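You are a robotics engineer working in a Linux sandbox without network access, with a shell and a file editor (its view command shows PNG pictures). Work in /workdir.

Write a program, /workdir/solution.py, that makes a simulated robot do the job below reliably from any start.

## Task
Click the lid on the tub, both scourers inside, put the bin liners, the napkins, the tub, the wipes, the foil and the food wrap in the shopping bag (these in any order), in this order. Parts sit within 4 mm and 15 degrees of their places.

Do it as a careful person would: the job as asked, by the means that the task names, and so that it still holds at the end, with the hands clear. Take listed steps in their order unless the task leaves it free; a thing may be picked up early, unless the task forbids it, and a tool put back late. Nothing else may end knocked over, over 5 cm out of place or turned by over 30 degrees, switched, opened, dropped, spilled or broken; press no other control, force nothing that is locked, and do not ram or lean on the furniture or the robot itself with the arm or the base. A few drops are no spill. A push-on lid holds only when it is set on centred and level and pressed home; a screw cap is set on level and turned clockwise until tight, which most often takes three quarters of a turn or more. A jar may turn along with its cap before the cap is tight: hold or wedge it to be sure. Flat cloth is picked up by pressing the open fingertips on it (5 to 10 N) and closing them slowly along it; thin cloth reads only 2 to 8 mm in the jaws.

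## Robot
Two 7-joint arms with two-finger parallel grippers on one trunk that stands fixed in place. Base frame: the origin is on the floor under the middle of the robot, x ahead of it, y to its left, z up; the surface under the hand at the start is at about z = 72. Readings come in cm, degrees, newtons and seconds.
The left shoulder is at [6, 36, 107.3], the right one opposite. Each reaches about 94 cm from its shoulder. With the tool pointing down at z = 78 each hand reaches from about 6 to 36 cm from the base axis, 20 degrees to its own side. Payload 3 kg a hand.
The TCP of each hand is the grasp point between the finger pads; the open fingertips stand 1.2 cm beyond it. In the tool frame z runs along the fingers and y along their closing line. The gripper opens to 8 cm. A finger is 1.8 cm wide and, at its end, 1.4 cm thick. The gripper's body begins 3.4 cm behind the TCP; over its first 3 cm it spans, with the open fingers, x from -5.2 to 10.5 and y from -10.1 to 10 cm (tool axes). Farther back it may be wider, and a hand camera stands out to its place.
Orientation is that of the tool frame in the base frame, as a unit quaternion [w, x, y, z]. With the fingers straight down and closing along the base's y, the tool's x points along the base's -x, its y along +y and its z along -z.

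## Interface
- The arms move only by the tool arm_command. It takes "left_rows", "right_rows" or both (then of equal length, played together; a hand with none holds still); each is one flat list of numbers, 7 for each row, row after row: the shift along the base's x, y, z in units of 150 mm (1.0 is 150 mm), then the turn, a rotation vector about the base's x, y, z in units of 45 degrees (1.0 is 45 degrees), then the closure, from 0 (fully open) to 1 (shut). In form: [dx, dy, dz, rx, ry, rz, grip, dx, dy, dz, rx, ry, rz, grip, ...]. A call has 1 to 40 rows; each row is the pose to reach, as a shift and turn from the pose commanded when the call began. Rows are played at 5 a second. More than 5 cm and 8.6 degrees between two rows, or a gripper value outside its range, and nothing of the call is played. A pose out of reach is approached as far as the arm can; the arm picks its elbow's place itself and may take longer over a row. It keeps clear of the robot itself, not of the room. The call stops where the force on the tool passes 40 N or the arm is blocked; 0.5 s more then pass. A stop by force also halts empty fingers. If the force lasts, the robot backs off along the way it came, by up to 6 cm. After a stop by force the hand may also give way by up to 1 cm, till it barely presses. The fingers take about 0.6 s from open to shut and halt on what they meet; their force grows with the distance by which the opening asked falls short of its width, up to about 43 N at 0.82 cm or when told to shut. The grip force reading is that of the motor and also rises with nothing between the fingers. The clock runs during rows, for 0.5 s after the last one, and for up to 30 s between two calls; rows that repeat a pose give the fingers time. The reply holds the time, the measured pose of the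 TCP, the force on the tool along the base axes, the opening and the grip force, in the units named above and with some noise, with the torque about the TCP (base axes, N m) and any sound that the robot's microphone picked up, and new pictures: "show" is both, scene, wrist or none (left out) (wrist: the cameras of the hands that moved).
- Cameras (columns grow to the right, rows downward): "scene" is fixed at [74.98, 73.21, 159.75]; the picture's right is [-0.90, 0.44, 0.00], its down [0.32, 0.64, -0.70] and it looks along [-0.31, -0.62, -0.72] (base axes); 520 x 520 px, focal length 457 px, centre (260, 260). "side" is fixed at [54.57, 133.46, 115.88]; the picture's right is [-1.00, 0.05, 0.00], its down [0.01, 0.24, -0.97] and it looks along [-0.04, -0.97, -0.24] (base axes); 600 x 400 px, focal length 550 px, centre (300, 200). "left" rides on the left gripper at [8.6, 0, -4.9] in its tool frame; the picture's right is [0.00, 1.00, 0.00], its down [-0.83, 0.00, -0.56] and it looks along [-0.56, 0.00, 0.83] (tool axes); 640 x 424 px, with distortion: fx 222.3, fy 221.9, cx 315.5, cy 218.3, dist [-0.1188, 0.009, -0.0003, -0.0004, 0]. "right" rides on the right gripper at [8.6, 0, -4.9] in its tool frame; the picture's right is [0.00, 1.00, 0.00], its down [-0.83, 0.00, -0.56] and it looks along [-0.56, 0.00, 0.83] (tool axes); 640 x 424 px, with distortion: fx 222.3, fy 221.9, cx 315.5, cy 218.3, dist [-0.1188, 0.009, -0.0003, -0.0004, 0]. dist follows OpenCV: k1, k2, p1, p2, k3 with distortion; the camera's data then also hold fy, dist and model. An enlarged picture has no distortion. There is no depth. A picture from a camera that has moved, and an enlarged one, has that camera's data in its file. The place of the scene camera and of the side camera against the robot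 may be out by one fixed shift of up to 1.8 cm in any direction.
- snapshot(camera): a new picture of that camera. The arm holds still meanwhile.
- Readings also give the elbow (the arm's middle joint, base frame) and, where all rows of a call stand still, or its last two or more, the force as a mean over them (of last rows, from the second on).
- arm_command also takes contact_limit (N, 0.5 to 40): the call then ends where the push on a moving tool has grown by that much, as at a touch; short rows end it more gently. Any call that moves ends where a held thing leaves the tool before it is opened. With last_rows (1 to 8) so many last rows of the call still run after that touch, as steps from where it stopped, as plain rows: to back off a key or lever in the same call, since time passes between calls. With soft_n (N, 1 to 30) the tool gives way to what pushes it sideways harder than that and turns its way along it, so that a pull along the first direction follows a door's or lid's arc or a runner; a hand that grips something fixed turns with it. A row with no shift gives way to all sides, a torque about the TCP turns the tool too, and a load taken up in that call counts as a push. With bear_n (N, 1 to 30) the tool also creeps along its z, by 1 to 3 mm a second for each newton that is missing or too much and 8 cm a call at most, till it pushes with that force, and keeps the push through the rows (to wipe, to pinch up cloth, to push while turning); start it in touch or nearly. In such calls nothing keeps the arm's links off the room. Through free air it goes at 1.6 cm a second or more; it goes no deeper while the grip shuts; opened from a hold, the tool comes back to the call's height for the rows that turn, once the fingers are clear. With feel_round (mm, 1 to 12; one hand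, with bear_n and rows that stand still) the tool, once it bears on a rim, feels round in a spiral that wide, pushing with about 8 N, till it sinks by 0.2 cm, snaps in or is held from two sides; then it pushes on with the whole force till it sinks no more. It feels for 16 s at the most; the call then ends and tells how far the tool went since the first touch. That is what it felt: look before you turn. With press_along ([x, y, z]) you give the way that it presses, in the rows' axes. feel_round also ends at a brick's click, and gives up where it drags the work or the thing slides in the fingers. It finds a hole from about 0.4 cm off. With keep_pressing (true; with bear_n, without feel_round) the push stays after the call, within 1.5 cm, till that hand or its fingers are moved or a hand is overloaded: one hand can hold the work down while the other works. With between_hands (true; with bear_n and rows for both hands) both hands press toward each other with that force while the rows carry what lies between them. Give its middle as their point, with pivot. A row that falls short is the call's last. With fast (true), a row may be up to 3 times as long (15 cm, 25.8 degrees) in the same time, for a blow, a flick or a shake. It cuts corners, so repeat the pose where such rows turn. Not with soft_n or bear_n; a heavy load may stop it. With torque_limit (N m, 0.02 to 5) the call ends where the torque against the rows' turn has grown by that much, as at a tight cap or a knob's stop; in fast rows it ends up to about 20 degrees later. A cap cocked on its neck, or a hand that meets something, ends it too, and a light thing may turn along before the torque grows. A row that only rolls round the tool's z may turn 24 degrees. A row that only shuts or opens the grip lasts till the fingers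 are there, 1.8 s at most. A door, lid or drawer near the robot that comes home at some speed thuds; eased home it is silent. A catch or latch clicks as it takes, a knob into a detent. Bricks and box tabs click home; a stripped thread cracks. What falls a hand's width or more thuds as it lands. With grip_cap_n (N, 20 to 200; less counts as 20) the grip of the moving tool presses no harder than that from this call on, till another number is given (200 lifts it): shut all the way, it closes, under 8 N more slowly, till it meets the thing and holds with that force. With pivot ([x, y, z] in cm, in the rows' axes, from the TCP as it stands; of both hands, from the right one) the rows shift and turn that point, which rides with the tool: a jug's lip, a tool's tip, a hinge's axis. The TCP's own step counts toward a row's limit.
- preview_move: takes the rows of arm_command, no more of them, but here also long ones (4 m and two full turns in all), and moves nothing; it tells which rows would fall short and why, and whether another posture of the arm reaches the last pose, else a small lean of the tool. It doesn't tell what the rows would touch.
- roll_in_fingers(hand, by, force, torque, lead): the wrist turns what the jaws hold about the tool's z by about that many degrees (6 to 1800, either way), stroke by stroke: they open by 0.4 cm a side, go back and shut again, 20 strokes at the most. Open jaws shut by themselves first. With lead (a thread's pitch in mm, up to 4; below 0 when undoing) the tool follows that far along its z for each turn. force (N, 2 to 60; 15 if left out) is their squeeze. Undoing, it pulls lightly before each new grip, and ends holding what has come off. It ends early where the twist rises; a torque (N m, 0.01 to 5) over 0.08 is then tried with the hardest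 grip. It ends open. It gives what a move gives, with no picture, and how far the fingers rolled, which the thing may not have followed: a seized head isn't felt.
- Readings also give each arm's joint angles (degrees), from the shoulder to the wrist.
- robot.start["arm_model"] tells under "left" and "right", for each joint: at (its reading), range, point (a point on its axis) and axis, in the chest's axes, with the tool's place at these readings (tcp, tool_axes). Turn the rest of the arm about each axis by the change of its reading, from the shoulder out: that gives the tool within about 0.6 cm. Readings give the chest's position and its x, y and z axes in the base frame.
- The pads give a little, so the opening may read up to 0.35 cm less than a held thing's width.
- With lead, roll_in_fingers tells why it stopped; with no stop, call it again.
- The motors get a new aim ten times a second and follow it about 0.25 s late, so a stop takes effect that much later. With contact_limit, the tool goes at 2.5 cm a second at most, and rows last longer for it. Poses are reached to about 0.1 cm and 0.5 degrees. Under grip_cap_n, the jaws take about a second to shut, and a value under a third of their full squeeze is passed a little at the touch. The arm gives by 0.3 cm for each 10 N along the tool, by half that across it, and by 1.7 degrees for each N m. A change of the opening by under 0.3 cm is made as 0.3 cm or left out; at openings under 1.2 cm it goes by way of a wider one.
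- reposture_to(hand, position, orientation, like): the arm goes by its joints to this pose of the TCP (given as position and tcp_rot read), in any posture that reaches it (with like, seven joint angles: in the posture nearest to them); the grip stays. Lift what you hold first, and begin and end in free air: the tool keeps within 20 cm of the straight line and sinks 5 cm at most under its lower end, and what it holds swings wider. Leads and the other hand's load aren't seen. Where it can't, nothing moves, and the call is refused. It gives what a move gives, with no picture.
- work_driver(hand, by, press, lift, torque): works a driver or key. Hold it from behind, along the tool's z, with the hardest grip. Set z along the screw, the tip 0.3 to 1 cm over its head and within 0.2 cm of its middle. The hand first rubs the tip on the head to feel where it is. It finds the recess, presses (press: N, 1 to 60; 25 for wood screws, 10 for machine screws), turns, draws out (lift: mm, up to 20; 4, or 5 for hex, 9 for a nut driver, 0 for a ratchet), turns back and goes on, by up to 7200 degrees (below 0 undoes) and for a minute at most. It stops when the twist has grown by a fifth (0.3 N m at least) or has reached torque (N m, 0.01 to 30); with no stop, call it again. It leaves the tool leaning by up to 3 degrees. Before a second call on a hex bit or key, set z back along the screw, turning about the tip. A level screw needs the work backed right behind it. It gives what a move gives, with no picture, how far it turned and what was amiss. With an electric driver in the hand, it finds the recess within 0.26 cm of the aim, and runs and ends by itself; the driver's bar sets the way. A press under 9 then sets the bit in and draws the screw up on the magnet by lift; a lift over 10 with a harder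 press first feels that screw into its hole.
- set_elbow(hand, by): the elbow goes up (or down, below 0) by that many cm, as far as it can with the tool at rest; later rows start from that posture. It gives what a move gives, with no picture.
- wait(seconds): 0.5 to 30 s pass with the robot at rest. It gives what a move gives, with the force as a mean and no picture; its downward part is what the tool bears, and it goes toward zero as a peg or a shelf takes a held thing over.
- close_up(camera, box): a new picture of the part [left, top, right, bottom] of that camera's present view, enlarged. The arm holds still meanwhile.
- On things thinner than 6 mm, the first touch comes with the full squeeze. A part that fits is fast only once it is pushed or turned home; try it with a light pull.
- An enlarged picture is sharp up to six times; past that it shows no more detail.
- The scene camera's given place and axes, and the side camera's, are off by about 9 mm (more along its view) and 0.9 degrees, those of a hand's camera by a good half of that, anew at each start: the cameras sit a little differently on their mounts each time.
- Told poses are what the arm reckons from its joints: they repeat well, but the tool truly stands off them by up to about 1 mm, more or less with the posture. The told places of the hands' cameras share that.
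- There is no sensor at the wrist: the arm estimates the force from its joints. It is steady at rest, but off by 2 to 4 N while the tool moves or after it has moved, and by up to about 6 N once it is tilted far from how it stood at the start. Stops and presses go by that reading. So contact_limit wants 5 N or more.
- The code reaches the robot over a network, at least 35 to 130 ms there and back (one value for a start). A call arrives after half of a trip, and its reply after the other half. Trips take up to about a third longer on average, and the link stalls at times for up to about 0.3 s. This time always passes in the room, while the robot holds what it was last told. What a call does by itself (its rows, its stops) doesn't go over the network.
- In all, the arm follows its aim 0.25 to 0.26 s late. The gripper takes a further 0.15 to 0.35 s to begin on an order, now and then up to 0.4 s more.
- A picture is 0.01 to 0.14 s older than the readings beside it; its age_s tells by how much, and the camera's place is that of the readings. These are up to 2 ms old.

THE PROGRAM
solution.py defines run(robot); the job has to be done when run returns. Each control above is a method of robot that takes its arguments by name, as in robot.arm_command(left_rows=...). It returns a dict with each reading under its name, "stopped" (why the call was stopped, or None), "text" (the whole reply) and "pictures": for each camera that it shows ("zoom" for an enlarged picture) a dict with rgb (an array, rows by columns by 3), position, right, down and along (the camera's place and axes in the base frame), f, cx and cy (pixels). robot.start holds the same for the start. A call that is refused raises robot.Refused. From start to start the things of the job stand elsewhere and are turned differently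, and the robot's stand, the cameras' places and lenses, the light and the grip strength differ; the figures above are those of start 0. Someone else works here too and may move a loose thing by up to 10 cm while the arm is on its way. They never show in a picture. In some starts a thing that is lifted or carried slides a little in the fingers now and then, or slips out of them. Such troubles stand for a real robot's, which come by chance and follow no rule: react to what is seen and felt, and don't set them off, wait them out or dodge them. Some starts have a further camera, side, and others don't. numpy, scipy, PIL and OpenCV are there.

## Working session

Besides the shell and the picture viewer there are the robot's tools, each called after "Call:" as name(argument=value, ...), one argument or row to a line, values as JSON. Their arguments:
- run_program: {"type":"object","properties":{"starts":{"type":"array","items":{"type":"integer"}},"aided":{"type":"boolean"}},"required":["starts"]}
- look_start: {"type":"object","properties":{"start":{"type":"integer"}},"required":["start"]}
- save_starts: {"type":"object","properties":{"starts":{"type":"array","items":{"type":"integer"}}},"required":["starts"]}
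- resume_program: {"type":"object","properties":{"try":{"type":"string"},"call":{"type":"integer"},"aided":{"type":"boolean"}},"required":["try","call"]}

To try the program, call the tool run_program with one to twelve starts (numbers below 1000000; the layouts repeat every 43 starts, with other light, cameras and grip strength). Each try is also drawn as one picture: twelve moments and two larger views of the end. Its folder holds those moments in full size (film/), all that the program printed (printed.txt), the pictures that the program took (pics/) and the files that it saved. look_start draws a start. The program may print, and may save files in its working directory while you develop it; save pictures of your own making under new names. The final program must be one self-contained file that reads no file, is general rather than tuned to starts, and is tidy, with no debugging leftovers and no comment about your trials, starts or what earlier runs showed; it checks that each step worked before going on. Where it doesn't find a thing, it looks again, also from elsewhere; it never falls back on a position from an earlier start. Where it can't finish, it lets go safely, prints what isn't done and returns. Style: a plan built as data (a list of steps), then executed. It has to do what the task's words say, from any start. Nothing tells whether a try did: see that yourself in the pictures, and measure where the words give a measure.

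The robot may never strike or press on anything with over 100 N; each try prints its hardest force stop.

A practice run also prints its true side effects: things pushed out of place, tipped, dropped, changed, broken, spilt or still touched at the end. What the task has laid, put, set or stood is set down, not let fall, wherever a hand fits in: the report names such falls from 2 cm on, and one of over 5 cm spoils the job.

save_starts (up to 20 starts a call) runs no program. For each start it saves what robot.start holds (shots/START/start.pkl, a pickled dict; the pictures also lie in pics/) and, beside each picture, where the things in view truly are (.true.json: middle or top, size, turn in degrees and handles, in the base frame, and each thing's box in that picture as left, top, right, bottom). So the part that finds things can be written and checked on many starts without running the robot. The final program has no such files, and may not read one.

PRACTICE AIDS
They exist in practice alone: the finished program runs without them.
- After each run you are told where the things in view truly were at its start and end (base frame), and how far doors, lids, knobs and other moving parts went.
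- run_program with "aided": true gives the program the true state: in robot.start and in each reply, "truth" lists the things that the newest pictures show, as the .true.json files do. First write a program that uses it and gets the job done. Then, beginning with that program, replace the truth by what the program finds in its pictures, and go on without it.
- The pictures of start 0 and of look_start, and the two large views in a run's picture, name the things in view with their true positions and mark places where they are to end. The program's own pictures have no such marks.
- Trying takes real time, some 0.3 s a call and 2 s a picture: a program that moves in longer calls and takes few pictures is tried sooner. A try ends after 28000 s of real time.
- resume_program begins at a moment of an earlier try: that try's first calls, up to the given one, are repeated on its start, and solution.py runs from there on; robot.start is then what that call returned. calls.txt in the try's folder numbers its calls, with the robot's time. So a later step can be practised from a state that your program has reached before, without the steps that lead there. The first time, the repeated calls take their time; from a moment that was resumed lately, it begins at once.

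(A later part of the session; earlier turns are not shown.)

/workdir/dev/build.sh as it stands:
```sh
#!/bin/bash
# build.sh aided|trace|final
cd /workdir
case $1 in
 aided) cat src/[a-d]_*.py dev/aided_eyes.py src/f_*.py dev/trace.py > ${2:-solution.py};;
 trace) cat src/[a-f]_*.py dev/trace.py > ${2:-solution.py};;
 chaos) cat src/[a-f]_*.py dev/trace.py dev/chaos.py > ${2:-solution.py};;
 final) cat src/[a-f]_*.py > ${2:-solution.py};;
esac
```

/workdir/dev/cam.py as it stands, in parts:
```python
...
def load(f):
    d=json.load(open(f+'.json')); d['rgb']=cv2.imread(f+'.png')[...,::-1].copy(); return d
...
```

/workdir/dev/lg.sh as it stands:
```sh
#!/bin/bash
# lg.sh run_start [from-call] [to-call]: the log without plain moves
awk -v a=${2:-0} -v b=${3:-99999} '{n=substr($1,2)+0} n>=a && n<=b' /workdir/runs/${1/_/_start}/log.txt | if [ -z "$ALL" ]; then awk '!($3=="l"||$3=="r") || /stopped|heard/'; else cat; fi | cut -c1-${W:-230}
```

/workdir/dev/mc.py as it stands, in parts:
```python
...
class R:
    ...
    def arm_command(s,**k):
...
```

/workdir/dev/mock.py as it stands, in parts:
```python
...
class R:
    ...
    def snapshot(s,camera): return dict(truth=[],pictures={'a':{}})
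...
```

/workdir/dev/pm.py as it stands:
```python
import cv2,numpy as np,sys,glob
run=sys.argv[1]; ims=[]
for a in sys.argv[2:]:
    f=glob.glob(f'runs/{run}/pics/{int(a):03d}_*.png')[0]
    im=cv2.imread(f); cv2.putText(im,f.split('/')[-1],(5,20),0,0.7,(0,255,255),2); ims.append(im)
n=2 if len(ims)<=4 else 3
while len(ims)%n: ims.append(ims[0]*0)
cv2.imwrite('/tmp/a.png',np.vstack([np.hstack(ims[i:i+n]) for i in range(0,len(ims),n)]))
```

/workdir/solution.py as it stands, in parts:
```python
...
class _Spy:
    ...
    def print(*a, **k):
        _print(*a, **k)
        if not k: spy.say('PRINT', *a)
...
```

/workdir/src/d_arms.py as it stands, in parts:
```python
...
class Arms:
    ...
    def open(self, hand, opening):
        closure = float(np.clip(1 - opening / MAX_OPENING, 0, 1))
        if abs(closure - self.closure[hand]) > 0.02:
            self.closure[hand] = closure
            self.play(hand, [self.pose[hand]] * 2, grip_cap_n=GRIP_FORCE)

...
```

View /tmp/a.png

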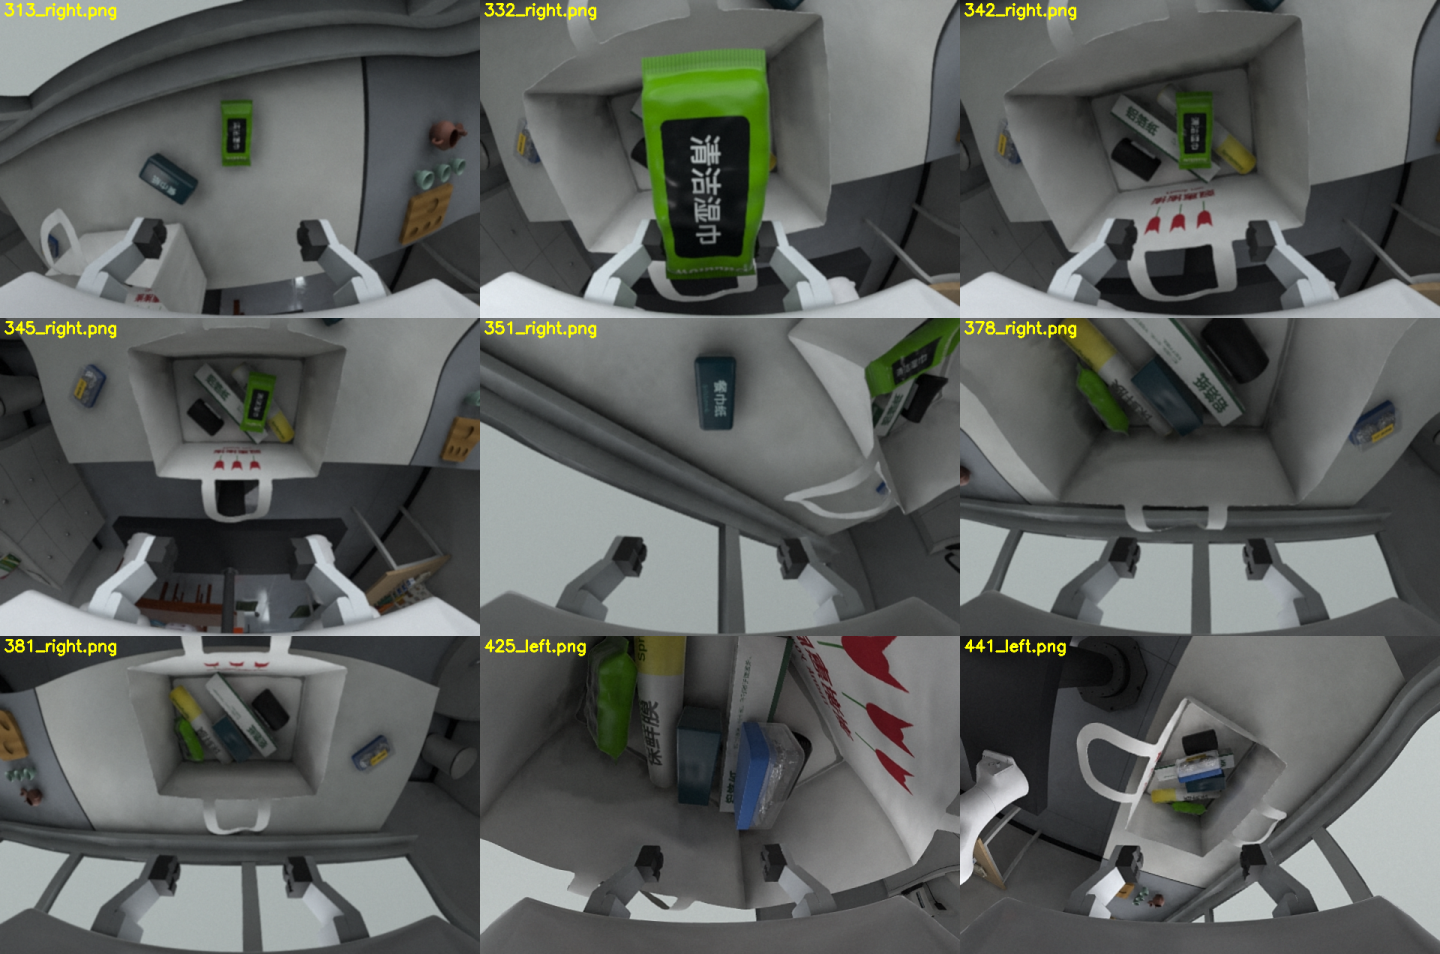

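```bash
cd /workdir; python3 dev/pm.py 107_start1047 355 360 370 378; sed -n '304,345p' runs/107_start1047/calls.txt | awk '{printf "%s@%s:%s ", $1,$2,substr($4,1,4)}'
```

```text
304@398.2:snap 305@399.5:prev 306@399.6:prev 307@404.6:arm_ 308@406.1:arm_ 309@406.2:snap 310@406.9:prev 311@407.1:prev 312@408.9:arm_ 313@409.0:snap 314@410.5:prev 315@410.6:prev 316@411.4:arm_ 317@412.6:arm_ 318@412.7:snap 319@416.4:arm_ 320@418.0:arm_ 321@419.6:arm_ 322@420.9:arm_ 323@422.2:arm_ 324@422.3:prev 325@424.1:arm_ 326@426.3:arm_ 327@426.4:snap 328@427.4:prev 329@430.4:arm_ 330@433.0:arm_ 331@434.4:arm_ 332@436.0:arm_ 333@437.0:arm_ 334@438.6:arm_ 335@438.8:snap 336@440.8:prev 337@442.4:arm_ 338@442.5:snap 339@443.7:prev 340@444.5:arm_ 341@444.6:snap 342@446.0:prev 343@451.3:arm_ 344@451.4:snap 345@453.0:prev 
```

View /tmp/a.png

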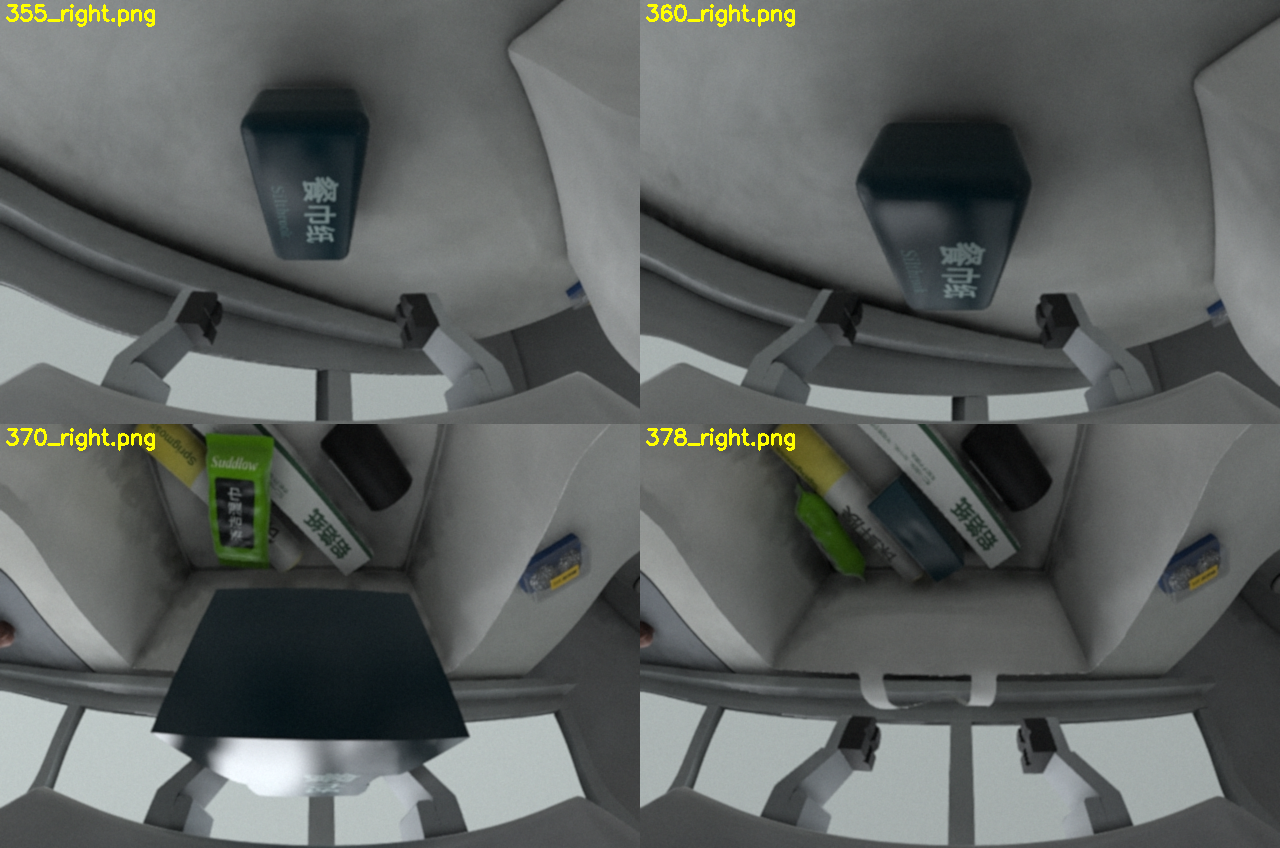

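```bash
cd /workdir; cat > dev/probe.py <<'EOF'
import numpy as np
from scipy.spatial.transform import Rotation
def run(robot):
    r = robot.start
    for h in ('right',):
        w, x, y, z = r[h + '_tcp_rot']
        e = (Rotation.from_quat([x, y, z, w]) * Rotation.from_matrix(np.diag([-1., 1, -1]))).as_euler('ZXY', degrees=True)
        print(h, r[h + '_position'], e.round(0), 'F', r[h + '_contact_force'], 'w', r[h + '_grip_width'], r[h + '_finger_force'], r[h + '_joint angles'], r['stopped'])
    t = robot.snapshot(camera='right').get('truth') or []
    for q in t:
        if q['name'] in ('napkins', 'wipes', 'foil', 'food wrap'): print(q['name'], q['centre'], q.get('yaw'), q.get('tilt'), q.get('foot_top_z'))
EOF
cp dev/probe.py solution.py
```

```text
(no output)
```

Call:
resume_program(
  try="107_start1047",
  call=329,
  aided=true,
)

```text
start 1047: the program ran to its end; ended at 431 s after 1 calls; force stops 0; side effects: shop napkins is still touched; picture: runs/109_start1047/film.png
truly, at the start (base frame, cm): tub middle [68.2, 35.7, 73.0], turned -47.0 degrees; steel scourer middle [74.6, 23.5, 73.7], turned 7.0 degrees; steel scourer middle [51.2, 21.6, 73.7], turned 28.0 degrees; tub lid middle [55.0, 35.9, 73.4], turned 0.0 degrees; bin liners middle [61.9, 20.5, 74.6], turned -36.0 degrees; shopping bag middle [62.4, -4.0, 79.2]; napkins middle [85.1, -22.2, 74.1], turned 40.0 degrees; wipes middle [91.0, -37.6, 73.6], turned 77.0 degrees; foil middle [50.7, -36.5, 74.1], turned -97.0 degrees; food wrap middle [59.4, -32.5, 74.1], turned 178.0 degrees
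truly, at the end (base frame, cm): tub middle [68.2, 35.2, 73.0], turned -46.0 degrees; steel scourer middle [69.9, 33.4, 74.1], turned 23.0 degrees; steel scourer middle [66.6, 36.9, 74.1], turned 9.0 degrees; tub lid middle [68.2, 35.2, 74.9], turned -46.0 degrees; bin liners middle [58.5, 4.0, 74.6], turned -47.0 degrees; shopping bag middle [61.6, -3.8, 79.3]; napkins middle [65.3, -0.4, 80.0]; wipes middle [62.2, -8.2, 77.8]; foil middle [61.3, -2.8, 74.2], turned -139.0 degrees; food wrap middle [61.6, -10.6, 74.2], turned 129.0 degrees
right [65.42, -0.53, 80.87] [ -0.  -0. -15.] F [0.0, -0.8, 1.8] w 4.44 3.0 [66.0, 50.2, -36.2, 100.9, 36.8, 28.6, 11.9] None
napkins [65.3, -0.4, 80.0] None None None
wipes [62.2, -8.2, 77.8] None None None
foil [61.3, -2.8, 74.2] -139.0 90 [72.0, 76.3]
food wrap [61.6, -10.6, 74.2] 129.0 28 [71.3, 77.0]
```

Call:
resume_program(
  try="107_start1047",
  call=330,
  aided=true,
)

```text
start 1047: the program ran to its end; ended at 433 s after 1 calls; force stops 0; side effects: shop napkins is still touched; picture: runs/110_start1047/film.png
truly, at the start (base frame, cm): tub middle [68.2, 35.7, 73.0], turned -47.0 degrees; steel scourer middle [74.6, 23.5, 73.7], turned 7.0 degrees; steel scourer middle [51.2, 21.6, 73.7], turned 28.0 degrees; tub lid middle [55.0, 35.9, 73.4], turned 0.0 degrees; bin liners middle [61.9, 20.5, 74.6], turned -36.0 degrees; shopping bag middle [62.4, -4.0, 79.2]; napkins middle [85.1, -22.2, 74.1], turned 40.0 degrees; wipes middle [91.0, -37.6, 73.6], turned 77.0 degrees; foil middle [50.7, -36.5, 74.1], turned -97.0 degrees; food wrap middle [59.4, -32.5, 74.1], turned 178.0 degrees
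truly, at the end (base frame, cm): tub middle [68.2, 35.2, 73.0], turned -46.0 degrees; steel scourer middle [69.9, 33.4, 74.1], turned 23.0 degrees; steel scourer middle [66.6, 36.9, 74.1], turned 9.0 degrees; tub lid middle [68.2, 35.2, 74.9], turned -46.0 degrees; bin liners middle [58.5, 4.0, 74.6], turned -47.0 degrees; shopping bag middle [61.6, -3.8, 79.3]; napkins middle [65.3, -0.4, 78.2]; wipes middle [65.8, -15.9, 74.8]; foil middle [60.1, -2.1, 74.1], turned -139.0 degrees; food wrap middle [62.6, -11.8, 74.2], turned 125.0 degrees
right [65.46, -0.56, 78.82] [ -0.   0. -15.] F [-0.3, -1.6, 2.7] w 4.44 2.9 [64.2, 52.0, -34.1, 99.9, 37.9, 27.0, 11.2] None
napkins [65.3, -0.4, 78.2] None None None
wipes [65.8, -15.9, 74.8] None None None
foil [60.1, -2.1, 74.1] -139.0 90 [72.0, 76.3]
food wrap [62.6, -11.8, 74.2] 125.0 27 [71.4, 77.0]
```

Call:
resume_program(
  try="107_start1047",
  call=331,
  aided=true,
)

```text
start 1047: the program ran to its end; ended at 435 s after 1 calls; force stops 0; side effects: shop napkins is still touched; picture: runs/111_start1047/film.png
truly, at the start (base frame, cm): tub middle [68.2, 35.7, 73.0], turned -47.0 degrees; steel scourer middle [74.6, 23.5, 73.7], turned 7.0 degrees; steel scourer middle [51.2, 21.6, 73.7], turned 28.0 degrees; tub lid middle [55.0, 35.9, 73.4], turned 0.0 degrees; bin liners middle [61.9, 20.5, 74.6], turned -36.0 degrees; shopping bag middle [62.4, -4.0, 79.2]; napkins middle [85.1, -22.2, 74.1], turned 40.0 degrees; wipes middle [91.0, -37.6, 73.6], turned 77.0 degrees; foil middle [50.7, -36.5, 74.1], turned -97.0 degrees; food wrap middle [59.4, -32.5, 74.1], turned 178.0 degrees
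truly, at the end (base frame, cm): tub middle [68.2, 35.2, 73.0], turned -46.0 degrees; steel scourer middle [69.9, 33.4, 74.1], turned 23.0 degrees; steel scourer middle [66.6, 36.9, 74.1], turned 9.0 degrees; tub lid middle [68.2, 35.2, 74.9], turned -46.0 degrees; bin liners middle [58.5, 4.0, 74.6], turned -47.0 degrees; shopping bag middle [61.6, -3.8, 79.3]; napkins middle [65.5, -0.7, 78.2]; wipes middle [65.8, -15.9, 74.8]; foil middle [60.1, -2.1, 74.1], turned -139.0 degrees; food wrap middle [62.6, -11.8, 74.2], turned 125.0 degrees
right [65.44, -0.55, 78.79] [  0.   0. -15.] F [-0.4, -1.7, 1.0] w 6.25 0.0 [64.0, 51.9, -33.8, 100.0, 37.9, 26.8, 10.6] None
napkins [65.5, -0.7, 78.2] None None None
wipes [65.8, -15.9, 74.8] None None None
foil [60.1, -2.1, 74.1] -139.0 90 [72.0, 76.3]
food wrap [62.6, -11.8, 74.2] 125.0 27 [71.4, 77.0]
```

```bash
cd /workdir; cat > solution.py <<'EOF'
def run(robot):
    g = 1 - 4.4 / 8
    for i in range(10):
        r = robot.arm_command(right_rows=[0, 0, -0.25 / 15, 0, 0, 0, g], contact_limit=8)
        t = robot.snapshot(camera='right').get('truth') or []
        print(r['right_position'][2], r['right_contact_force'], [(q['name'][:4], q['centre']) for q in t if q['name'] in ('napkins', 'wipes', 'foil', 'food wrap')], [l for l in r['text'].split('\n') if 'heard' in l])
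EOF
```

```text
(no output)
```

Call:
resume_program(
  try="107_start1047",
  call=329,
  aided=true,
)

```text
start 1047: the program ran to its end; ended at 440 s after 20 calls; force stops 0; side effects: shop napkins is still touched; picture: runs/112_start1047/film.png
truly, at the start (base frame, cm): tub middle [68.2, 35.7, 73.0], turned -47.0 degrees; steel scourer middle [74.6, 23.5, 73.7], turned 7.0 degrees; steel scourer middle [51.2, 21.6, 73.7], turned 28.0 degrees; tub lid middle [55.0, 35.9, 73.4], turned 0.0 degrees; bin liners middle [61.9, 20.5, 74.6], turned -36.0 degrees; shopping bag middle [62.4, -4.0, 79.2]; napkins middle [85.1, -22.2, 74.1], turned 40.0 degrees; wipes middle [91.0, -37.6, 73.6], turned 77.0 degrees; foil middle [50.7, -36.5, 74.1], turned -97.0 degrees; food wrap middle [59.4, -32.5, 74.1], turned 178.0 degrees
truly, at the end (base frame, cm): tub middle [68.2, 35.2, 73.0], turned -46.0 degrees; steel scourer middle [69.9, 33.4, 74.1], turned 23.0 degrees; steel scourer middle [66.6, 36.9, 74.1], turned 9.0 degrees; tub lid middle [68.2, 35.2, 74.9], turned -46.0 degrees; bin liners middle [58.5, 4.0, 74.6], turned -47.0 degrees; shopping bag middle [61.6, -3.8, 79.3]; napkins middle [65.3, -0.3, 78.1]; wipes middle [63.3, -9.4, 77.8]; foil middle [60.5, -2.3, 74.1], turned -140.0 degrees; food wrap middle [62.2, -11.3, 74.2], turned 129.0 degrees
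80.6 [0.6, -0.8, 2.1] [('napk', [65.3, -0.4, 79.8]), ('wipe', [62.2, -8.2, 77.8]), ('foil', [61.3, -2.8, 74.2]), ('food', [61.6, -10.6, 74.2])] []
80.37 [0.5, -0.7, 2.2] [('napk', [65.3, -0.4, 79.5]), ('wipe', [62.2, -8.2, 77.8]), ('foil', [61.3, -2.8, 74.2]), ('food', [61.6, -10.6, 74.2])] []
80.12 [0.7, -0.2, 2.1] [('napk', [65.3, -0.4, 79.3]), ('wipe', [62.2, -8.2, 77.8]), ('foil', [61.3, -2.8, 74.2]), ('food', [61.6, -10.6, 74.2])] []
79.83 [0.7, -0.1, 1.6] [('napk', [65.3, -0.4, 79.0]), ('wipe', [62.2, -8.2, 77.8]), ('foil', [61.3, -2.8, 74.1]), ('food', [61.6, -10.6, 74.2])] []
79.6 [0.8, 0.0, 1.2] [('napk', [65.3, -0.4, 78.8]), ('wipe', [62.2, -8.2, 77.8]), ('foil', [61.3, -2.8, 74.1]), ('food', [61.6, -10.6, 74.2])] []
79.33 [1.1, -0.1, 1.2] [('napk', [65.3, -0.4, 78.5]), ('wipe', [62.3, -8.3, 77.8]), ('foil', [61.2, -2.7, 74.1]), ('food', [61.6, -10.6, 74.2])] []
79.12 [1.7, -0.1, 2.0] [('napk', [65.3, -0.4, 78.3]), ('wipe', [62.3, -8.3, 77.8]), ('foil', [61.2, -2.7, 74.1]), ('food', [61.6, -10.6, 74.2])] []
78.86 [1.3, 0.7, 3.3] [('napk', [65.3, -0.4, 78.2]), ('wipe', [63.3, -9.4, 77.8]), ('foil', [60.5, -2.3, 74.1]), ('food', [62.2, -11.3, 74.2])] []
78.62 [1.0, -0.1, 5.0] [('napk', [65.3, -0.3, 78.1]), ('wipe', [63.3, -9.4, 77.8]), ('foil', [60.5, -2.3, 74.1]), ('food', [62.2, -11.3, 74.2])] []
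78.49 [1.0, -0.4, 6.4] [('napk', [65.3, -0.3, 78.1]), ('wipe', [63.3, -9.4, 77.8]), ('foil', [60.5, -2.3, 74.1]), ('food', [62.2, -11.3, 74.2])] []
```

```bash
cd /workdir; python3 - <<'EOF'
import pickle,glob,numpy as np,collections
R=collections.defaultdict(list)
for f in sorted(glob.glob('runs/*/shots.pkl')):
    if int(f[5:8])<70: continue
    try: S=pickle.load(open(f,'rb'))
    except Exception: continue
    for i,s in enumerate(S[:-1]):
        if s['load'] and not S[i+1]['load'] and s['load'][0] in S[i+1]['packed'] and s['truth']:
            a={q['name']:np.array(q['centre']) for q in s['truth']}
            b={}
            for u in S[i+1:i+3]:
                for q in u['truth'] or []: b.setdefault(q['name'],np.array(q['centre']))
            d=[np.linalg.norm(a[n]-b[n]) for n in s['packed'] if n in a and n in b]
            if d: R[s['load'][0]].append((max(d),f[5:-10]))
for n,v in R.items():
    d=np.array([x[0] for x in v]); print(n,len(d),'>0.3:',(d>.3).sum(),'>0.6:',(d>.6).sum(),'>1.2:',(d>1.2).sum(),[(round(x,1),r) for x,r in sorted(v)[-4:]])
EOF
grep -n "=====" runs/108_start1043/log.txt | sed -n 8,14p; W=200 ALL=1 dev/lg.sh 108_1043 225 285 | grep -v seen
```

```text
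bin liners 45 >0.3: 1 >0.6: 0 >1.2: 0 [(np.float64(0.1), '092_start67'), (np.float64(0.2), '108_start1043'), (np.float64(0.2), '092_start26'), (np.float64(0.4), '084_start239')]
foil 50 >0.3: 3 >0.6: 3 >1.2: 2 [(np.float64(0.3), '073_start12345'), (np.float64(1.0), '092_start18'), (np.float64(1.2), '075_start81'), (np.float64(2.1), '075_start34567')]
wipes 50 >0.3: 4 >0.6: 0 >1.2: 0 [(np.float64(0.3), '070_start142'), (np.float64(0.3), '103_start50'), (np.float64(0.4), '092_start26'), (np.float64(0.6), '091_start22')]
napkins 49 >0.3: 8 >0.6: 2 >1.2: 0 [(np.float64(0.4), '070_start142'), (np.float64(0.4), '073_start38'), (np.float64(1.0), '075_start34567'), (np.float64(1.1), '075_start81')]
closed tub 53 >0.3: 10 >0.6: 3 >1.2: 1 [(np.float64(0.4), '095_start7'), (np.float64(0.7), '075_start34567'), (np.float64(0.8), '091_start3'), (np.float64(1.3), '075_start81')]
139:#139 t=193.2 ===== put_in_bag ['food wrap']
173:#175 t=241.1 ===== put_in_bag ['bin liners']
207:#211 t=292.4 ===== put_in_bag ['foil']
224:#229 t=311.0 ===== recover []
228:#232 t=314.9 ===== put_in_bag ['foil']
259:#265 t=354.2 ===== put_in_bag ['wipes']
293:#301 t=394.4 ===== put_in_bag ['napkins']
#225 t=306.6 transfer 0.0s foil right c0.4 [ 31.5 -56.8  75.3] y84 p0 r0 o6.8 0.0 step[0. 0.]
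#226 t=308.0 r 1 [31.51, -56.83, 82.43] F [0.1, -1.8, 0.2] w 7.96 ff 0.2 q [32, -1, -73, 168, -6, 12, -120] 
#227 t=309.8 r 2 [31.53, -56.81, 82.44] F [0.4, -1.2, 0.0] w 6.79 ff 0.1 q [32, -1, -73, 168, -6, 12, -120] 
#228 t=311.0 r 3 [31.47, -56.81, 78.9] F [0.1, -1.5, -1.2] w 6.79 ff 0.1 q [4, 12, -31, 164, 45, 9, -156] 
#229 t=311.0 PRINT Setback: the place of the foil has changed
#229 t=311.0 ===== recover []
#230 t=313.6 r 9 [31.43, -56.8, 98.06] F [-0.5, -0.9, 0.5] w 6.79 ff 0.1 q [1, -42, -44, 163, -34, 56, -98] 
#231 t=314.9 r 2 [31.45, -56.79, 98.04] F [-0.4, -0.2, 0.7] w 7.96 ff 0.0 q [1, -42, -44, 163, -34, 56, -98] 
#232 t=314.9 ===== put_in_bag ['foil']
#234 t=314.9 transfer 1.3s foil right c2.2 [ 29.9 -50.3  75.3] y84 p0 r0 o6.8 -1.2 step[8. 0.]
#235 t=318.7 r 4 [37.95, -50.27, 97.94] F [-0.5, -3.3, -0.2] w 7.96 ff 0.0 q [12, -34, -38, 160, -27, 51, -88] 
#238 t=318.7 transfer 0.1s foil right c2.3 [ 29.9 -50.1  75.3] y85 p0 r0 o6.8 -1.2 step[8. 0.]
#239 t=321.4 r 6 [37.91, -50.19, 82.61] F [1.1, -0.5, 0.7] w 7.96 ff 0.0 q [32, 3, -53, 165, 11, 14, -117] 
#242 t=321.4 transfer 0.0s foil right c2.2 [ 29.9 -50.1  75.3] y85 p0 r0 o6.8 -1.2 step[8. 0.]
#243 t=322.9 r 1 [38.03, -50.09, 82.44] F [-0.6, -1.2, -0.1] w 7.96 ff 0.0 q [32, 4, -53, 164, 11, 14, -116] 
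#244 t=324.3 r 2 [38.02, -50.1, 82.45] F [-0.6, -1.1, -0.2] w 6.79 ff 0.0 q [32, 3, -53, 164, 11, 14, -116] 
#245 t=325.8 r 5 [29.89, -50.11, 78.95] F [-1.4, -2.1, 2.7] w 6.79 ff 0.1 q [4, 7, -18, 171, 55, 2, -155] 
#246 t=328.8 r 12 [29.88, -50.15, 75.23] F [-0.2, -2.3, 0.9] w 6.79 ff 0.0 q [-7, 20, -5, 161, 92, 2, -188] {'contact_limit': 8}
#247 t=331.9 r 4 [29.84, -50.08, 75.26] F [1.0, -0.5, -0.4] w 4.13 ff 20.3 q [-7, 20, -5, 161, 92, 2, -189] 
#248 t=333.1 r 3 [29.9, -50.11, 78.95] F [-0.8, -0.2, -1.5] w 4.13 ff 20.4 q [5, 7, -20, 171, 52, 3, -152] 
#249 t=335.0 r 6 [37.95, -50.19, 82.49] F [-2.3, 0.7, -2.4] w 4.13 ff 19.9 q [27, 3, -48, 165, 10, 14, -116] 
#250 t=335.0 placement 0.0s foil right c0.4 [ 40.7 -14.1  75.6] y42 p0 r0 o4.9 -1.2 step[ 0.  -0.2]
#251 t=336.9 r 6 [37.85, -50.15, 97.91] F [0.8, -1.7, -0.9] w 4.13 ff 20.7 q [12, -34, -39, 160, -27, 51, -89] 
#252 t=339.4 r 9 [40.77, -14.3, 98.05] F [-0.9, -1.3, -1.8] w 4.13 ff 20.0 q [31, -16, 1, 151, 1, 45, -11] 
#254 t=339.4 placement 0.0s foil right c0.3 [ 40.7 -14.1  75.6] y42 p0 r0 o4.9 -1.2 step[ 0.  -0.2]
#255 t=340.9 r 1 [40.74, -14.3, 97.99] F [-1.1, -1.7, -2.1] w 4.13 ff 20.1 q [31, -16, 1, 151, 0, 45, -10] 
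#256 t=343.9 r 12 [40.66, -14.12, 77.08] F [-1.3, 1.2, -1.7] w 4.13 ff 20.3 q [31, 19, 1, 152, -1, 8, -9] 
#257 t=346.5 r 10 [40.71, -14.13, 75.32] F [0.0, -1.6, -0.8] w 4.13 ff 20.4 q [32, 23, 0, 151, -2, 6, -9] {'contact_limit': 8} stopped in row 10 (right hand): the force on the tool changed by as much 
#258 t=347.7 r 2 [40.72, -14.12, 75.32] F [0.7, -1.4, -0.5] w 4.91 ff 0.0 q [32, 23, 0, 151, -2, 6, -9] 
#259 t=349.5 r 6 [40.69, -14.04, 81.55] F [-0.3, -1.2, -0.6] w 4.91 ff 0.1 q [31, 10, 1, 154, -1, 16, -9] 
#260 t=350.2 r 1 [40.76, -14.32, 82.57] F [-1.6, -1.6, -1.2] w 4.91 ff 0.0 q [30, 8, 1, 154, -1, 18, -9] 
#261 t=352.0 r 6 [40.68, -14.3, 98.1] F [-0.7, 0.6, -0.2] w 4.91 ff 0.1 q [30, -16, 2, 151, 1, 45, -11] 
#263 t=352.0 viewpoint 0.0s right [ 43.2 -13.1 112.1] y30 p0 r0
#264 t=354.2 r 5 [43.24, -13.18, 112.04] F [-0.2, -0.3, -0.9] w 4.91 ff 0.0 q [27, -21, 4, 134, 1, 68, 0] 
#265 t=354.2 ===== put_in_bag ['wipes']
#267 t=354.2 transfer 0.2s wipes right c1.3 [ 70.2 -48.5  74. ] y69 p0 r0 o8.0 0.0 step[0. 0.]
#268 t=358.1 r 12 [70.25, -48.43, 97.99] F [1.2, -2.1, 0.7] w 4.91 ff 0.0 q [7, 25, -20, 100, 10, 58, -86] 
#269 t=359.5 r 2 [70.24, -48.44, 97.98] F [1.2, -1.7, 0.6] w 8.0 ff 0.1 q [7, 25, -20, 100, 10, 58, -86] 
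#272 t=359.5 transfer 0.0s wipes right c1.2 [ 70.2 -48.6  74. ] y69 p0 r0 o8.0 0.0 step[0. 0.]
#273 t=361.5 r 6 [70.22, -48.61, 81.21] F [-0.6, 0.0, -0.7] w 8.0 ff 0.0 q [2, 40, -15, 102, 15, 39, -90] 
#276 t=361.5 transfer 0.0s wipes right c1.1 [ 70.3 -48.6  74. ] y69 p0 r0 o8.0 0.0 step[0. 0.]
#277 t=362.9 r 1 [70.22, -48.57, 81.23] F [-1.0, 0.8, -0.9] w 8.0 ff 0.0 q [3, 40, -15, 102, 15, 39, -90] 
#278 t=364.1 r 3 [70.29, -48.61, 77.63] F [0.9, -2.4, 1.1] w 8.0 ff 0.2 q [1, 44, -13, 101, 15, 36, -90] 
#280 t=367.1 r 12 [70.28, -48.64, 74.0] F [-2.0, -1.2, -0.7] w 8.0 ff 0.0 q [2, 49, -13, 98, 18, 35, -91] {'contact_limit': 8}
#281 t=369.1 r 2 [70.28, -48.64, 73.98] F [-2.0, -1.3, -0.8] w 6.4 ff 0.0 q [2, 49, -13, 98, 18, 35, -91] 
#282 t=370.8 r 2 [70.29, -48.65, 73.99] F [-1.8, -1.5, -0.7] w 4.72 ff 4.6 q [2, 49, -13, 98, 18, 35, -91]  stopped in row 2 (right hand): the held thing left the tool; the commanded pose is now the m
#283 t=371.8 r 2 [70.29, -48.65, 74.0] F [-1.8, -1.5, -0.7] w 4.68 ff 4.2 q [2, 49, -13, 98, 18, 35, -91] 
#284 t=372.9 r 3 [70.25, -48.63, 77.57] F [-2.4, -1.3, -0.4] w 4.68 ff 4.1 q [2, 44, -14, 101, 16, 37, -91] 
#285 t=374.2 r 3 [70.24, -48.55, 81.18] F [-1.4, -1.0, -0.4] w 4.64 ff 3.6 q [3, 40, -15, 102, 15, 40, -90] 
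```

```bash
cd /workdir; python3 dev/resume.py 108_1043 211 "arms.working='right'; arms.closure['right']=0.0; w.lose('foil', w.loose['foil']); job.eyes.observe('right')" "bag the foil"
```

```text
resume at 211 put_in_bag ['bin liners'] load None
```

Call:
resume_program(
  try="107_start1043",
  call=264,
  aided=true,
)

```text
start 1043: the program ran to its end; ended at 540 s after 195 calls; force stops 0; side effects: none; picture: runs/113_start1043/film.png
truly, at the start (base frame, cm): tub middle [35.8, 16.4, 73.0], turned -168.0 degrees; steel scourer middle [38.3, 34.2, 73.7], turned -141.0 degrees; steel scourer middle [34.5, 25.0, 73.7], turned -17.0 degrees; tub lid middle [61.0, 26.4, 73.4], turned -79.0 degrees; bin liners middle [52.0, 7.9, 74.6], turned 161.0 degrees; shopping bag middle [42.4, -14.0, 79.2]; napkins middle [58.1, -28.5, 74.1], turned -96.0 degrees; wipes middle [70.3, -48.7, 73.6], turned 159.0 degrees; foil middle [31.5, -57.0, 74.1], turned 85.0 degrees; food wrap middle [40.3, -43.2, 74.1], turned 169.0 degrees
truly, at the end (base frame, cm): tub middle [34.9, 16.4, 73.0], turned -169.0 degrees; steel scourer middle [32.6, 16.0, 74.1], turned -132.0 degrees; steel scourer middle [37.3, 16.9, 74.1], turned -38.0 degrees; tub lid middle [34.9, 16.4, 74.9], turned 11.0 degrees; bin liners middle [36.8, -4.5, 74.6], turned 134.0 degrees; shopping bag middle [41.9, -14.2, 79.3]; napkins middle [58.1, -28.5, 74.1], turned -96.0 degrees; wipes middle [70.3, -48.7, 73.6], turned 159.0 degrees; foil middle [31.7, -56.3, 74.1], turned 90.0 degrees; food wrap middle [42.5, -21.7, 74.2], turned 129.0 degrees
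Setback: there is no way into the bag for the foil in this grip
Setback: there is no way into the bag for the foil in this grip
Setback: there is no way into the bag for the foil in this grip
Setback: there is no way into the bag for the foil in this grip
Setback: there is no way into the bag for the foil in this grip
Setback: the right hand stopped: stopped in row 6 (right hand): the held thing left the tool; the commanded pose is now the measured one
Not done: bag the foil
end 540.0
```

```bash
cd /workdir; W=420 ALL=1 dev/lg.sh 113_1043 1 50 | grep -v seen
```

```text
#1 t=0 ===== put_in_bag ['foil']
#3 t=0 transfer 0.1s foil right c0.5 [ 31.3 -56.8  75.3] y84 p0 r0 o6.8 0.0 step[0. 0.]
#4 t=342.8 r 1 [31.26, -56.86, 98.0] F [-1.2, -2.0, -0.9] w 8.0 ff 0.1 q [28, -77, -66, 159, -63, 86, -75] 
#7 t=342.8 transfer 0.0s foil right c0.5 [ 31.3 -56.8  75.3] y84 p0 r0 o6.8 0.0 step[0. 0.]
#8 t=345.2 r 6 [31.27, -56.66, 82.47] F [-0.7, -2.2, -1.7] w 8.0 ff 0.1 q [35, -72, -97, 161, -91, 71, -69] 
#11 t=345.2 transfer 0.0s foil right c0.4 [ 31.3 -56.8  75.3] y84 p0 r0 o6.8 0.0 step[0. 0.]
#12 t=346.4 r 1 [31.25, -56.78, 82.59] F [1.4, -1.9, -1.1] w 8.0 ff 0.1 q [34, -72, -97, 161, -91, 71, -70] 
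#13 t=348.0 r 2 [31.25, -56.78, 82.59] F [1.4, -1.8, -1.2] w 6.79 ff 0.1 q [34, -72, -97, 161, -91, 71, -70] 
#14 t=349.2 r 3 [31.27, -56.79, 78.82] F [-0.4, -1.5, -0.8] w 6.79 ff 0.1 q [38, -72, -105, 159, -98, 68, -68] 
#16 t=352.2 r 12 [31.26, -56.82, 75.35] F [-0.6, 0.3, 0.1] w 6.79 ff 0.1 q [42, -73, -112, 157, -104, 66, -66] {'contact_limit': 8}
#17 t=355.6 r 4 [31.23, -56.83, 75.37] F [-2.0, -1.9, 0.2] w 4.13 ff 20.0 q [42, -73, -112, 157, -104, 66, -66] 
#18 t=356.8 r 3 [31.22, -56.83, 78.86] F [0.2, -2.0, -0.6] w 4.13 ff 20.6 q [38, -72, -105, 159, -97, 68, -68] 
#19 t=357.9 r 3 [31.22, -56.71, 82.56] F [0.0, -0.5, -2.2] w 4.13 ff 20.4 q [34, -72, -97, 161, -91, 70, -70] 
#20 t=357.9 preview right hand would fall short: row 1, 2, 3, 4 (row 1: the arm would meet the robot's body; short by 47.1 cm and 41.0 degrees; another posture of the arm reaches the last pose)
#21 t=357.9 preview right hand would fall short: row 1, 2, 3, 4, 5 (row 1: the arm would meet the robot's body; short by 23.4 cm and 68.0 degrees; another posture of the arm reaches the last pose)
#21 t=357.9 placement 0.0s foil None
#21 t=357.9 PRINT Setback: there is no way into the bag for the foil in this grip
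#21 t=357.9 ===== recover []
#21 t=357.9 free_spots 0.9s foil ('left', 'right') 80
#22 t=357.9 preview right hand would fall short: row 1 (row 1: the arm would meet the robot's body; short by 12.8 cm and 4.0 degrees; another posture of the arm reaches the last pose)
#23 t=357.9 placement 0.1s foil right c0.3 [ 35.8 -56.   75.3] y60 p0 r0 o6.8 0.0 step[0. 0.]
#24 t=360.9 r 5 [35.89, -55.99, 82.43] F [-0.3, -0.5, -2.4] w 4.13 ff 20.4 q [46, -73, -98, 155, -90, 71, -40] 
#26 t=360.9 placement 0.0s foil right c0.1 [ 31.8 -56.   75.3] y90 p0 r0 o6.8 0.0 step[0. 0.]
#27 t=363.1 r 6 [31.81, -56.06, 82.5] F [0.0, -0.3, -1.9] w 4.13 ff 20.5 q [36, -72, -97, 161, -91, 71, -73] 
#29 t=363.1 placement 0.0s foil right c0.1 [ 31.8 -56.   75.3] y90 p0 r0 o6.8 0.0 step[0. 0.]
#30 t=364.5 r 1 [31.83, -55.9, 82.48] F [0.6, -0.9, -1.8] w 4.13 ff 20.5 q [36, -72, -97, 161, -91, 71, -74] 
#31 t=366.2 r 6 [31.82, -56.01, 76.82] F [-0.3, -1.0, 0.5] w 4.13 ff 20.5 q [41, -73, -109, 158, -101, 67, -71] 
#32 t=368.4 r 8 [31.88, -56.07, 75.36] F [-0.4, -0.4, 1.1] w 4.13 ff 20.6 q [43, -74, -112, 157, -104, 66, -70] {'contact_limit': 8}
#33 t=370.4 r 2 [31.88, -56.07, 75.36] F [0.7, -0.1, -1.7] w 6.83 ff 0.1 q [43, -73, -112, 157, -104, 66, -70] 
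#34 t=371.7 r 4 [31.75, -55.94, 78.81] F [0.6, -3.1, -1.5] w 6.83 ff 0.0 q [40, -71, -105, 159, -98, 67, -72] 
#35 t=372.9 r 3 [31.83, -56.03, 82.47] F [-1.9, -0.8, 0.4] w 6.83 ff 0.0 q [36, -71, -97, 161, -90, 70, -74] 
#37 t=375.2 r 6 [31.9, -56.02, 97.97] F [-1.3, -1.5, -1.5] w 6.83 ff 0.0 q [30, -75, -66, 159, -63, 84, -79] 
#38 t=376.5 r 2 [31.9, -56.02, 97.96] F [-1.4, -1.4, -1.5] w 8.0 ff 0.0 q [30, -75, -66, 159, -63, 84, -79] 
#39 t=376.5 ===== fold_handle_out []
#40 t=376.5 viewpoint 0.0s right [ 41.7 -12.1 112.1] y90 p0 r0
#41 t=380.9 r 12 [41.61, -12.18, 112.13] F [-0.7, -1.5, 0.3] w 8.0 ff 0.1 q [85, -33, -44, 134, -23, 72, -37] 
#42 t=380.9 ===== put_in_bag ['foil']
#44 t=380.9 transfer 0.0s foil right c0.6 [ 31.8 -56.1  75.3] y90 p0 r0 o6.8 0.0 step[0. 0.]
#45 t=385.2 r 12 [31.89, -55.95, 97.97] F [0.1, -1.3, -0.7] w 8.0 ff 0.0 q [30, -76, -66, 159, -63, 85, -79] 
#48 t=385.2 transfer 0.0s foil right c0.5 [ 31.8 -56.1  75.3] y90 p0 r0 o6.8 0.0 step[0. 0.]
#49 t=388.4 r 6 [31.73, -56.11, 82.53] F [0.2, -1.7, 0.7] w 8.0 ff 0.1 q [36, -71, -97, 161, -91, 70, -74] 
```

```bash
cd /workdir; grep -n -B3 -A3 reposture runs/107_start1043/calls.txt | tr '\n' ' '; grep -h REPOSTURE runs/*/log.txt | cut -c1-120 | tail -12; W=330 ALL=1 dev/lg.sh 113_1043 150 200 | grep -v seen | tail -22
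```

```text
370-370 450.9 s preview_move 371-371 451.8 s arm_command 372-372 452.6 s arm_command 373:373 454.6 s reposture_to 374-374 456.3 s arm_command 375-375 456.3 s snapshot 376-376 457.8 s preview_move #391 t=493.5 REPOSTURE left [17.7, -19.6, -3.2, 123.4, -1.1, 76.2, 15.0] None
#358 t=472.9 REPOSTURE right [18.1, -19.5, -3.4, 123.3, -1.7, 75.9, 15.3] None
#174 t=236.5 REPOSTURE left [17.8, -19.3, -3.1, 123.1, -1.1, 76.0, 15.2] None
#231 t=334.2 REPOSTURE left [18.3, -19.8, -3.6, 123.8, -1.5, 75.5, 15.2] None
#268 t=444.0 REPOSTURE left [18.1, -19.4, -3.4, 123.2, -1.6, 76.1, 15.4] None
#415 t=538.3 REPOSTURE left [17.7, -19.4, -3.2, 123.3, -1.2, 75.9, 15.3] None
#152 t=186.7 REPOSTURE left [17.1, -19.2, -2.5, 122.9, -1.0, 76.5, 15.1] None
#419 t=548.1 REPOSTURE left [18.1, -19.4, -3.4, 123.1, -1.5, 76.0, 15.3] None
#9 t=457.1 REPOSTURE left [60.3, -21.6, -53.0, 167.4, -74.3, -5.8, 32.7] None
#180 t=521.4 preview right hand would fall short: row 1, 2, 3, 4, 5 (row 1: the arm would meet the robot's body; short by 23.1 cm and 59.0 degrees; another posture of the arm reaches the last pose)
#181 t=521.4 preview right hand would fall short: row 1, 2, 3, 4 (row 1: the arm would meet the robot's body; short by 42.7 cm and 45.0 degrees; another posture of the arm reaches the last pose)
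#181 t=521.4 placement 0.1s foil None
#181 t=521.4 PRINT Setback: there is no way into the bag for the foil in this grip
#181 t=521.4 ===== recover []
#181 t=521.4 free_spots 1.0s foil ('left', 'right') 80
#182 t=521.4 placement 0.0s foil right c0.0 [ 31.8 -56.   75.3] y90 p0 r0 o6.8 0.0 step[0. 0.]
#183 t=523.6 r 1 [31.85, -55.98, 82.5] F [0.8, -0.7, -1.0] w 4.13 ff 20.3 q [36, -71, -97, 161, -91, 70, -73] 
#185 t=523.6 placement 0.0s foil right c0.0 [ 31.8 -56.   75.3] y90 p0 r0 o6.8 0.0 step[0. 0.]
#186 t=525.0 r 1 [31.85, -55.97, 82.47] F [1.2, 0.3, -2.2] w 4.13 ff 20.8 q [36, -71, -97, 161, -91, 70, -74] 
#187 t=526.9 r 6 [31.83, -55.99, 77.47] F [0.1, -2.6, -0.6] w 3.12 ff 0.1 q [41, -72, -108, 158, -100, 66, -72]  stopped in row 6 (right hand): the held thing left the tool; the commanded pose is now the measured one
#187 t=526.9 PRINT Setback: the right hand stopped: stopped in row 6 (right hand): the held thing left the tool; the commanded pose is now the measured one
#187 t=526.9 ===== recover []
#188 t=528.3 r 2 [31.83, -56.01, 77.47] F [0.5, -2.6, -0.5] w 6.79 ff 0.0 q [41, -72, -108, 158, -100, 66, -72] 
#189 t=530.9 r 10 [31.78, -55.94, 98.03] F [0.0, -1.1, -1.3] w 6.79 ff 0.1 q [29, -75, -66, 159, -62, 84, -80] 
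#190 t=532.2 r 2 [31.81, -55.99, 98.02] F [-0.3, -0.2, -0.6] w 7.96 ff 0.1 q [30, -75, -66, 159, -62, 84, -80] 
#191 t=532.2 ===== fold_handle_out []
#192 t=532.2 viewpoint 0.0s right [ 41.8 -12.3 112.1] y90 p0 r0
#193 t=536.0 r 12 [41.79, -12.29, 112.07] F [-0.8, -1.6, -0.2] w 7.96 ff 0.1 q [83, -32, -43, 134, -22, 72, -38] 
#194 t=536.0 ===== withdraw []
#195 t=540.0 r 14 [32.0, -48.08, 134.02] F [0.4, -0.8, 0.3] w 7.96 ff 0.0 q [38, -55, -27, 114, -25, 114, 11] 
#195 t=540.0 PRINT Not done: bag the foil
```

```bash
cd /workdir; cat > solution.py <<'EOF'
def run(robot):
    r = robot.start
    def show(tag, r): print(tag, r['right_position'], r['right_tcp_rot'], r['right_joint angles'], r['right_elbow'], r['stopped'], [l[:200] for l in r['text'].split('\n') if not l.startswith(('left', 'right_', 'time', 'chest', 'truth'))])
    show('start', r)
    for like in ([0, 0, 0, 110, 0, 75, 0], [0, 0, 0, 110, 0, 75, 0], [15, -15, 0, 120, 0, 75, 15]):
        try:
            r = robot.reposture_to(hand='right', position=r['right_position'], orientation=r['right_tcp_rot'], like=like); show('rep', r)
        except robot.Refused as e: print('refused', e)
EOF
```

```text
(no output)
```

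Call:
resume_program(
  try="107_start1043",
  call=372,
)

```text
start 1043: the program ran to its end; ended at 457 s after 3 calls; force stops 0; side effects: none; picture: runs/114_start1043/film.png
truly, at the start (base frame, cm): tub middle [35.8, 16.4, 73.0], turned -168.0 degrees; steel scourer middle [38.3, 34.2, 73.7], turned -141.0 degrees; steel scourer middle [34.5, 25.0, 73.7], turned -17.0 degrees; tub lid middle [61.0, 26.4, 73.4], turned -79.0 degrees; bin liners middle [52.0, 7.9, 74.6], turned 161.0 degrees; shopping bag middle [42.4, -14.0, 79.2]; napkins middle [58.1, -28.5, 74.1], turned -96.0 degrees; wipes middle [70.3, -48.7, 73.6], turned 159.0 degrees; foil middle [31.5, -57.0, 74.1], turned 85.0 degrees; food wrap middle [40.3, -43.2, 74.1], turned 169.0 degrees
truly, at the end (base frame, cm): tub middle [34.9, 16.4, 73.0], turned -169.0 degrees; steel scourer middle [32.6, 16.0, 74.1], turned -132.0 degrees; steel scourer middle [37.3, 16.9, 74.1], turned -38.0 degrees; tub lid middle [34.9, 16.4, 74.9], turned 11.0 degrees; bin liners middle [36.8, -4.5, 74.6], turned 134.0 degrees; shopping bag middle [41.9, -14.2, 79.3]; napkins middle [58.1, -28.5, 74.1], turned -96.0 degrees; wipes middle [70.3, -48.7, 73.6], turned 159.0 degrees; foil middle [31.9, -56.1, 74.1], turned 90.0 degrees; food wrap middle [42.5, -21.7, 74.2], turned 129.0 degrees; tasting cup middle [52.2, -91.0, 73.8], turned -90.0 degrees
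start [31.77, -55.92, 84.82] [-0.001, -0.704, 0.71, 0.0] [34.1, -74.1, -92.4, 161.7, -87.2, 74.3, -74.3] [-14.61, -59.9, 115.59] None ["right hand out of reach, approached as far as the arm can: row 1 (row 1: the arm would meet the robot's body; short by 1.9 cm and 3.0 degrees)", "right joints allow a turn about the tool's z of: [130.0, -50.0]"]
rep [31.79, -55.92, 84.83] [0.001, -0.703, 0.711, 0.0] [32.8, -31.0, -86.2, 164.2, -62.5, 35.4, -84.7] [-2.8, -51.5, 134.71] None []
rep [31.78, -55.92, 84.83] [0.001, -0.703, 0.711, 0.001] [32.5, -29.8, -85.7, 164.3, -61.3, 34.4, -85.4] [-2.42, -51.09, 134.99] None []
rep [31.79, -55.96, 84.79] [0.001, -0.702, 0.712, 0.002] [34.1, -76.3, -92.6, 161.5, -87.7, 76.3, -74.3] [-14.9, -60.1, 114.4] None []
```

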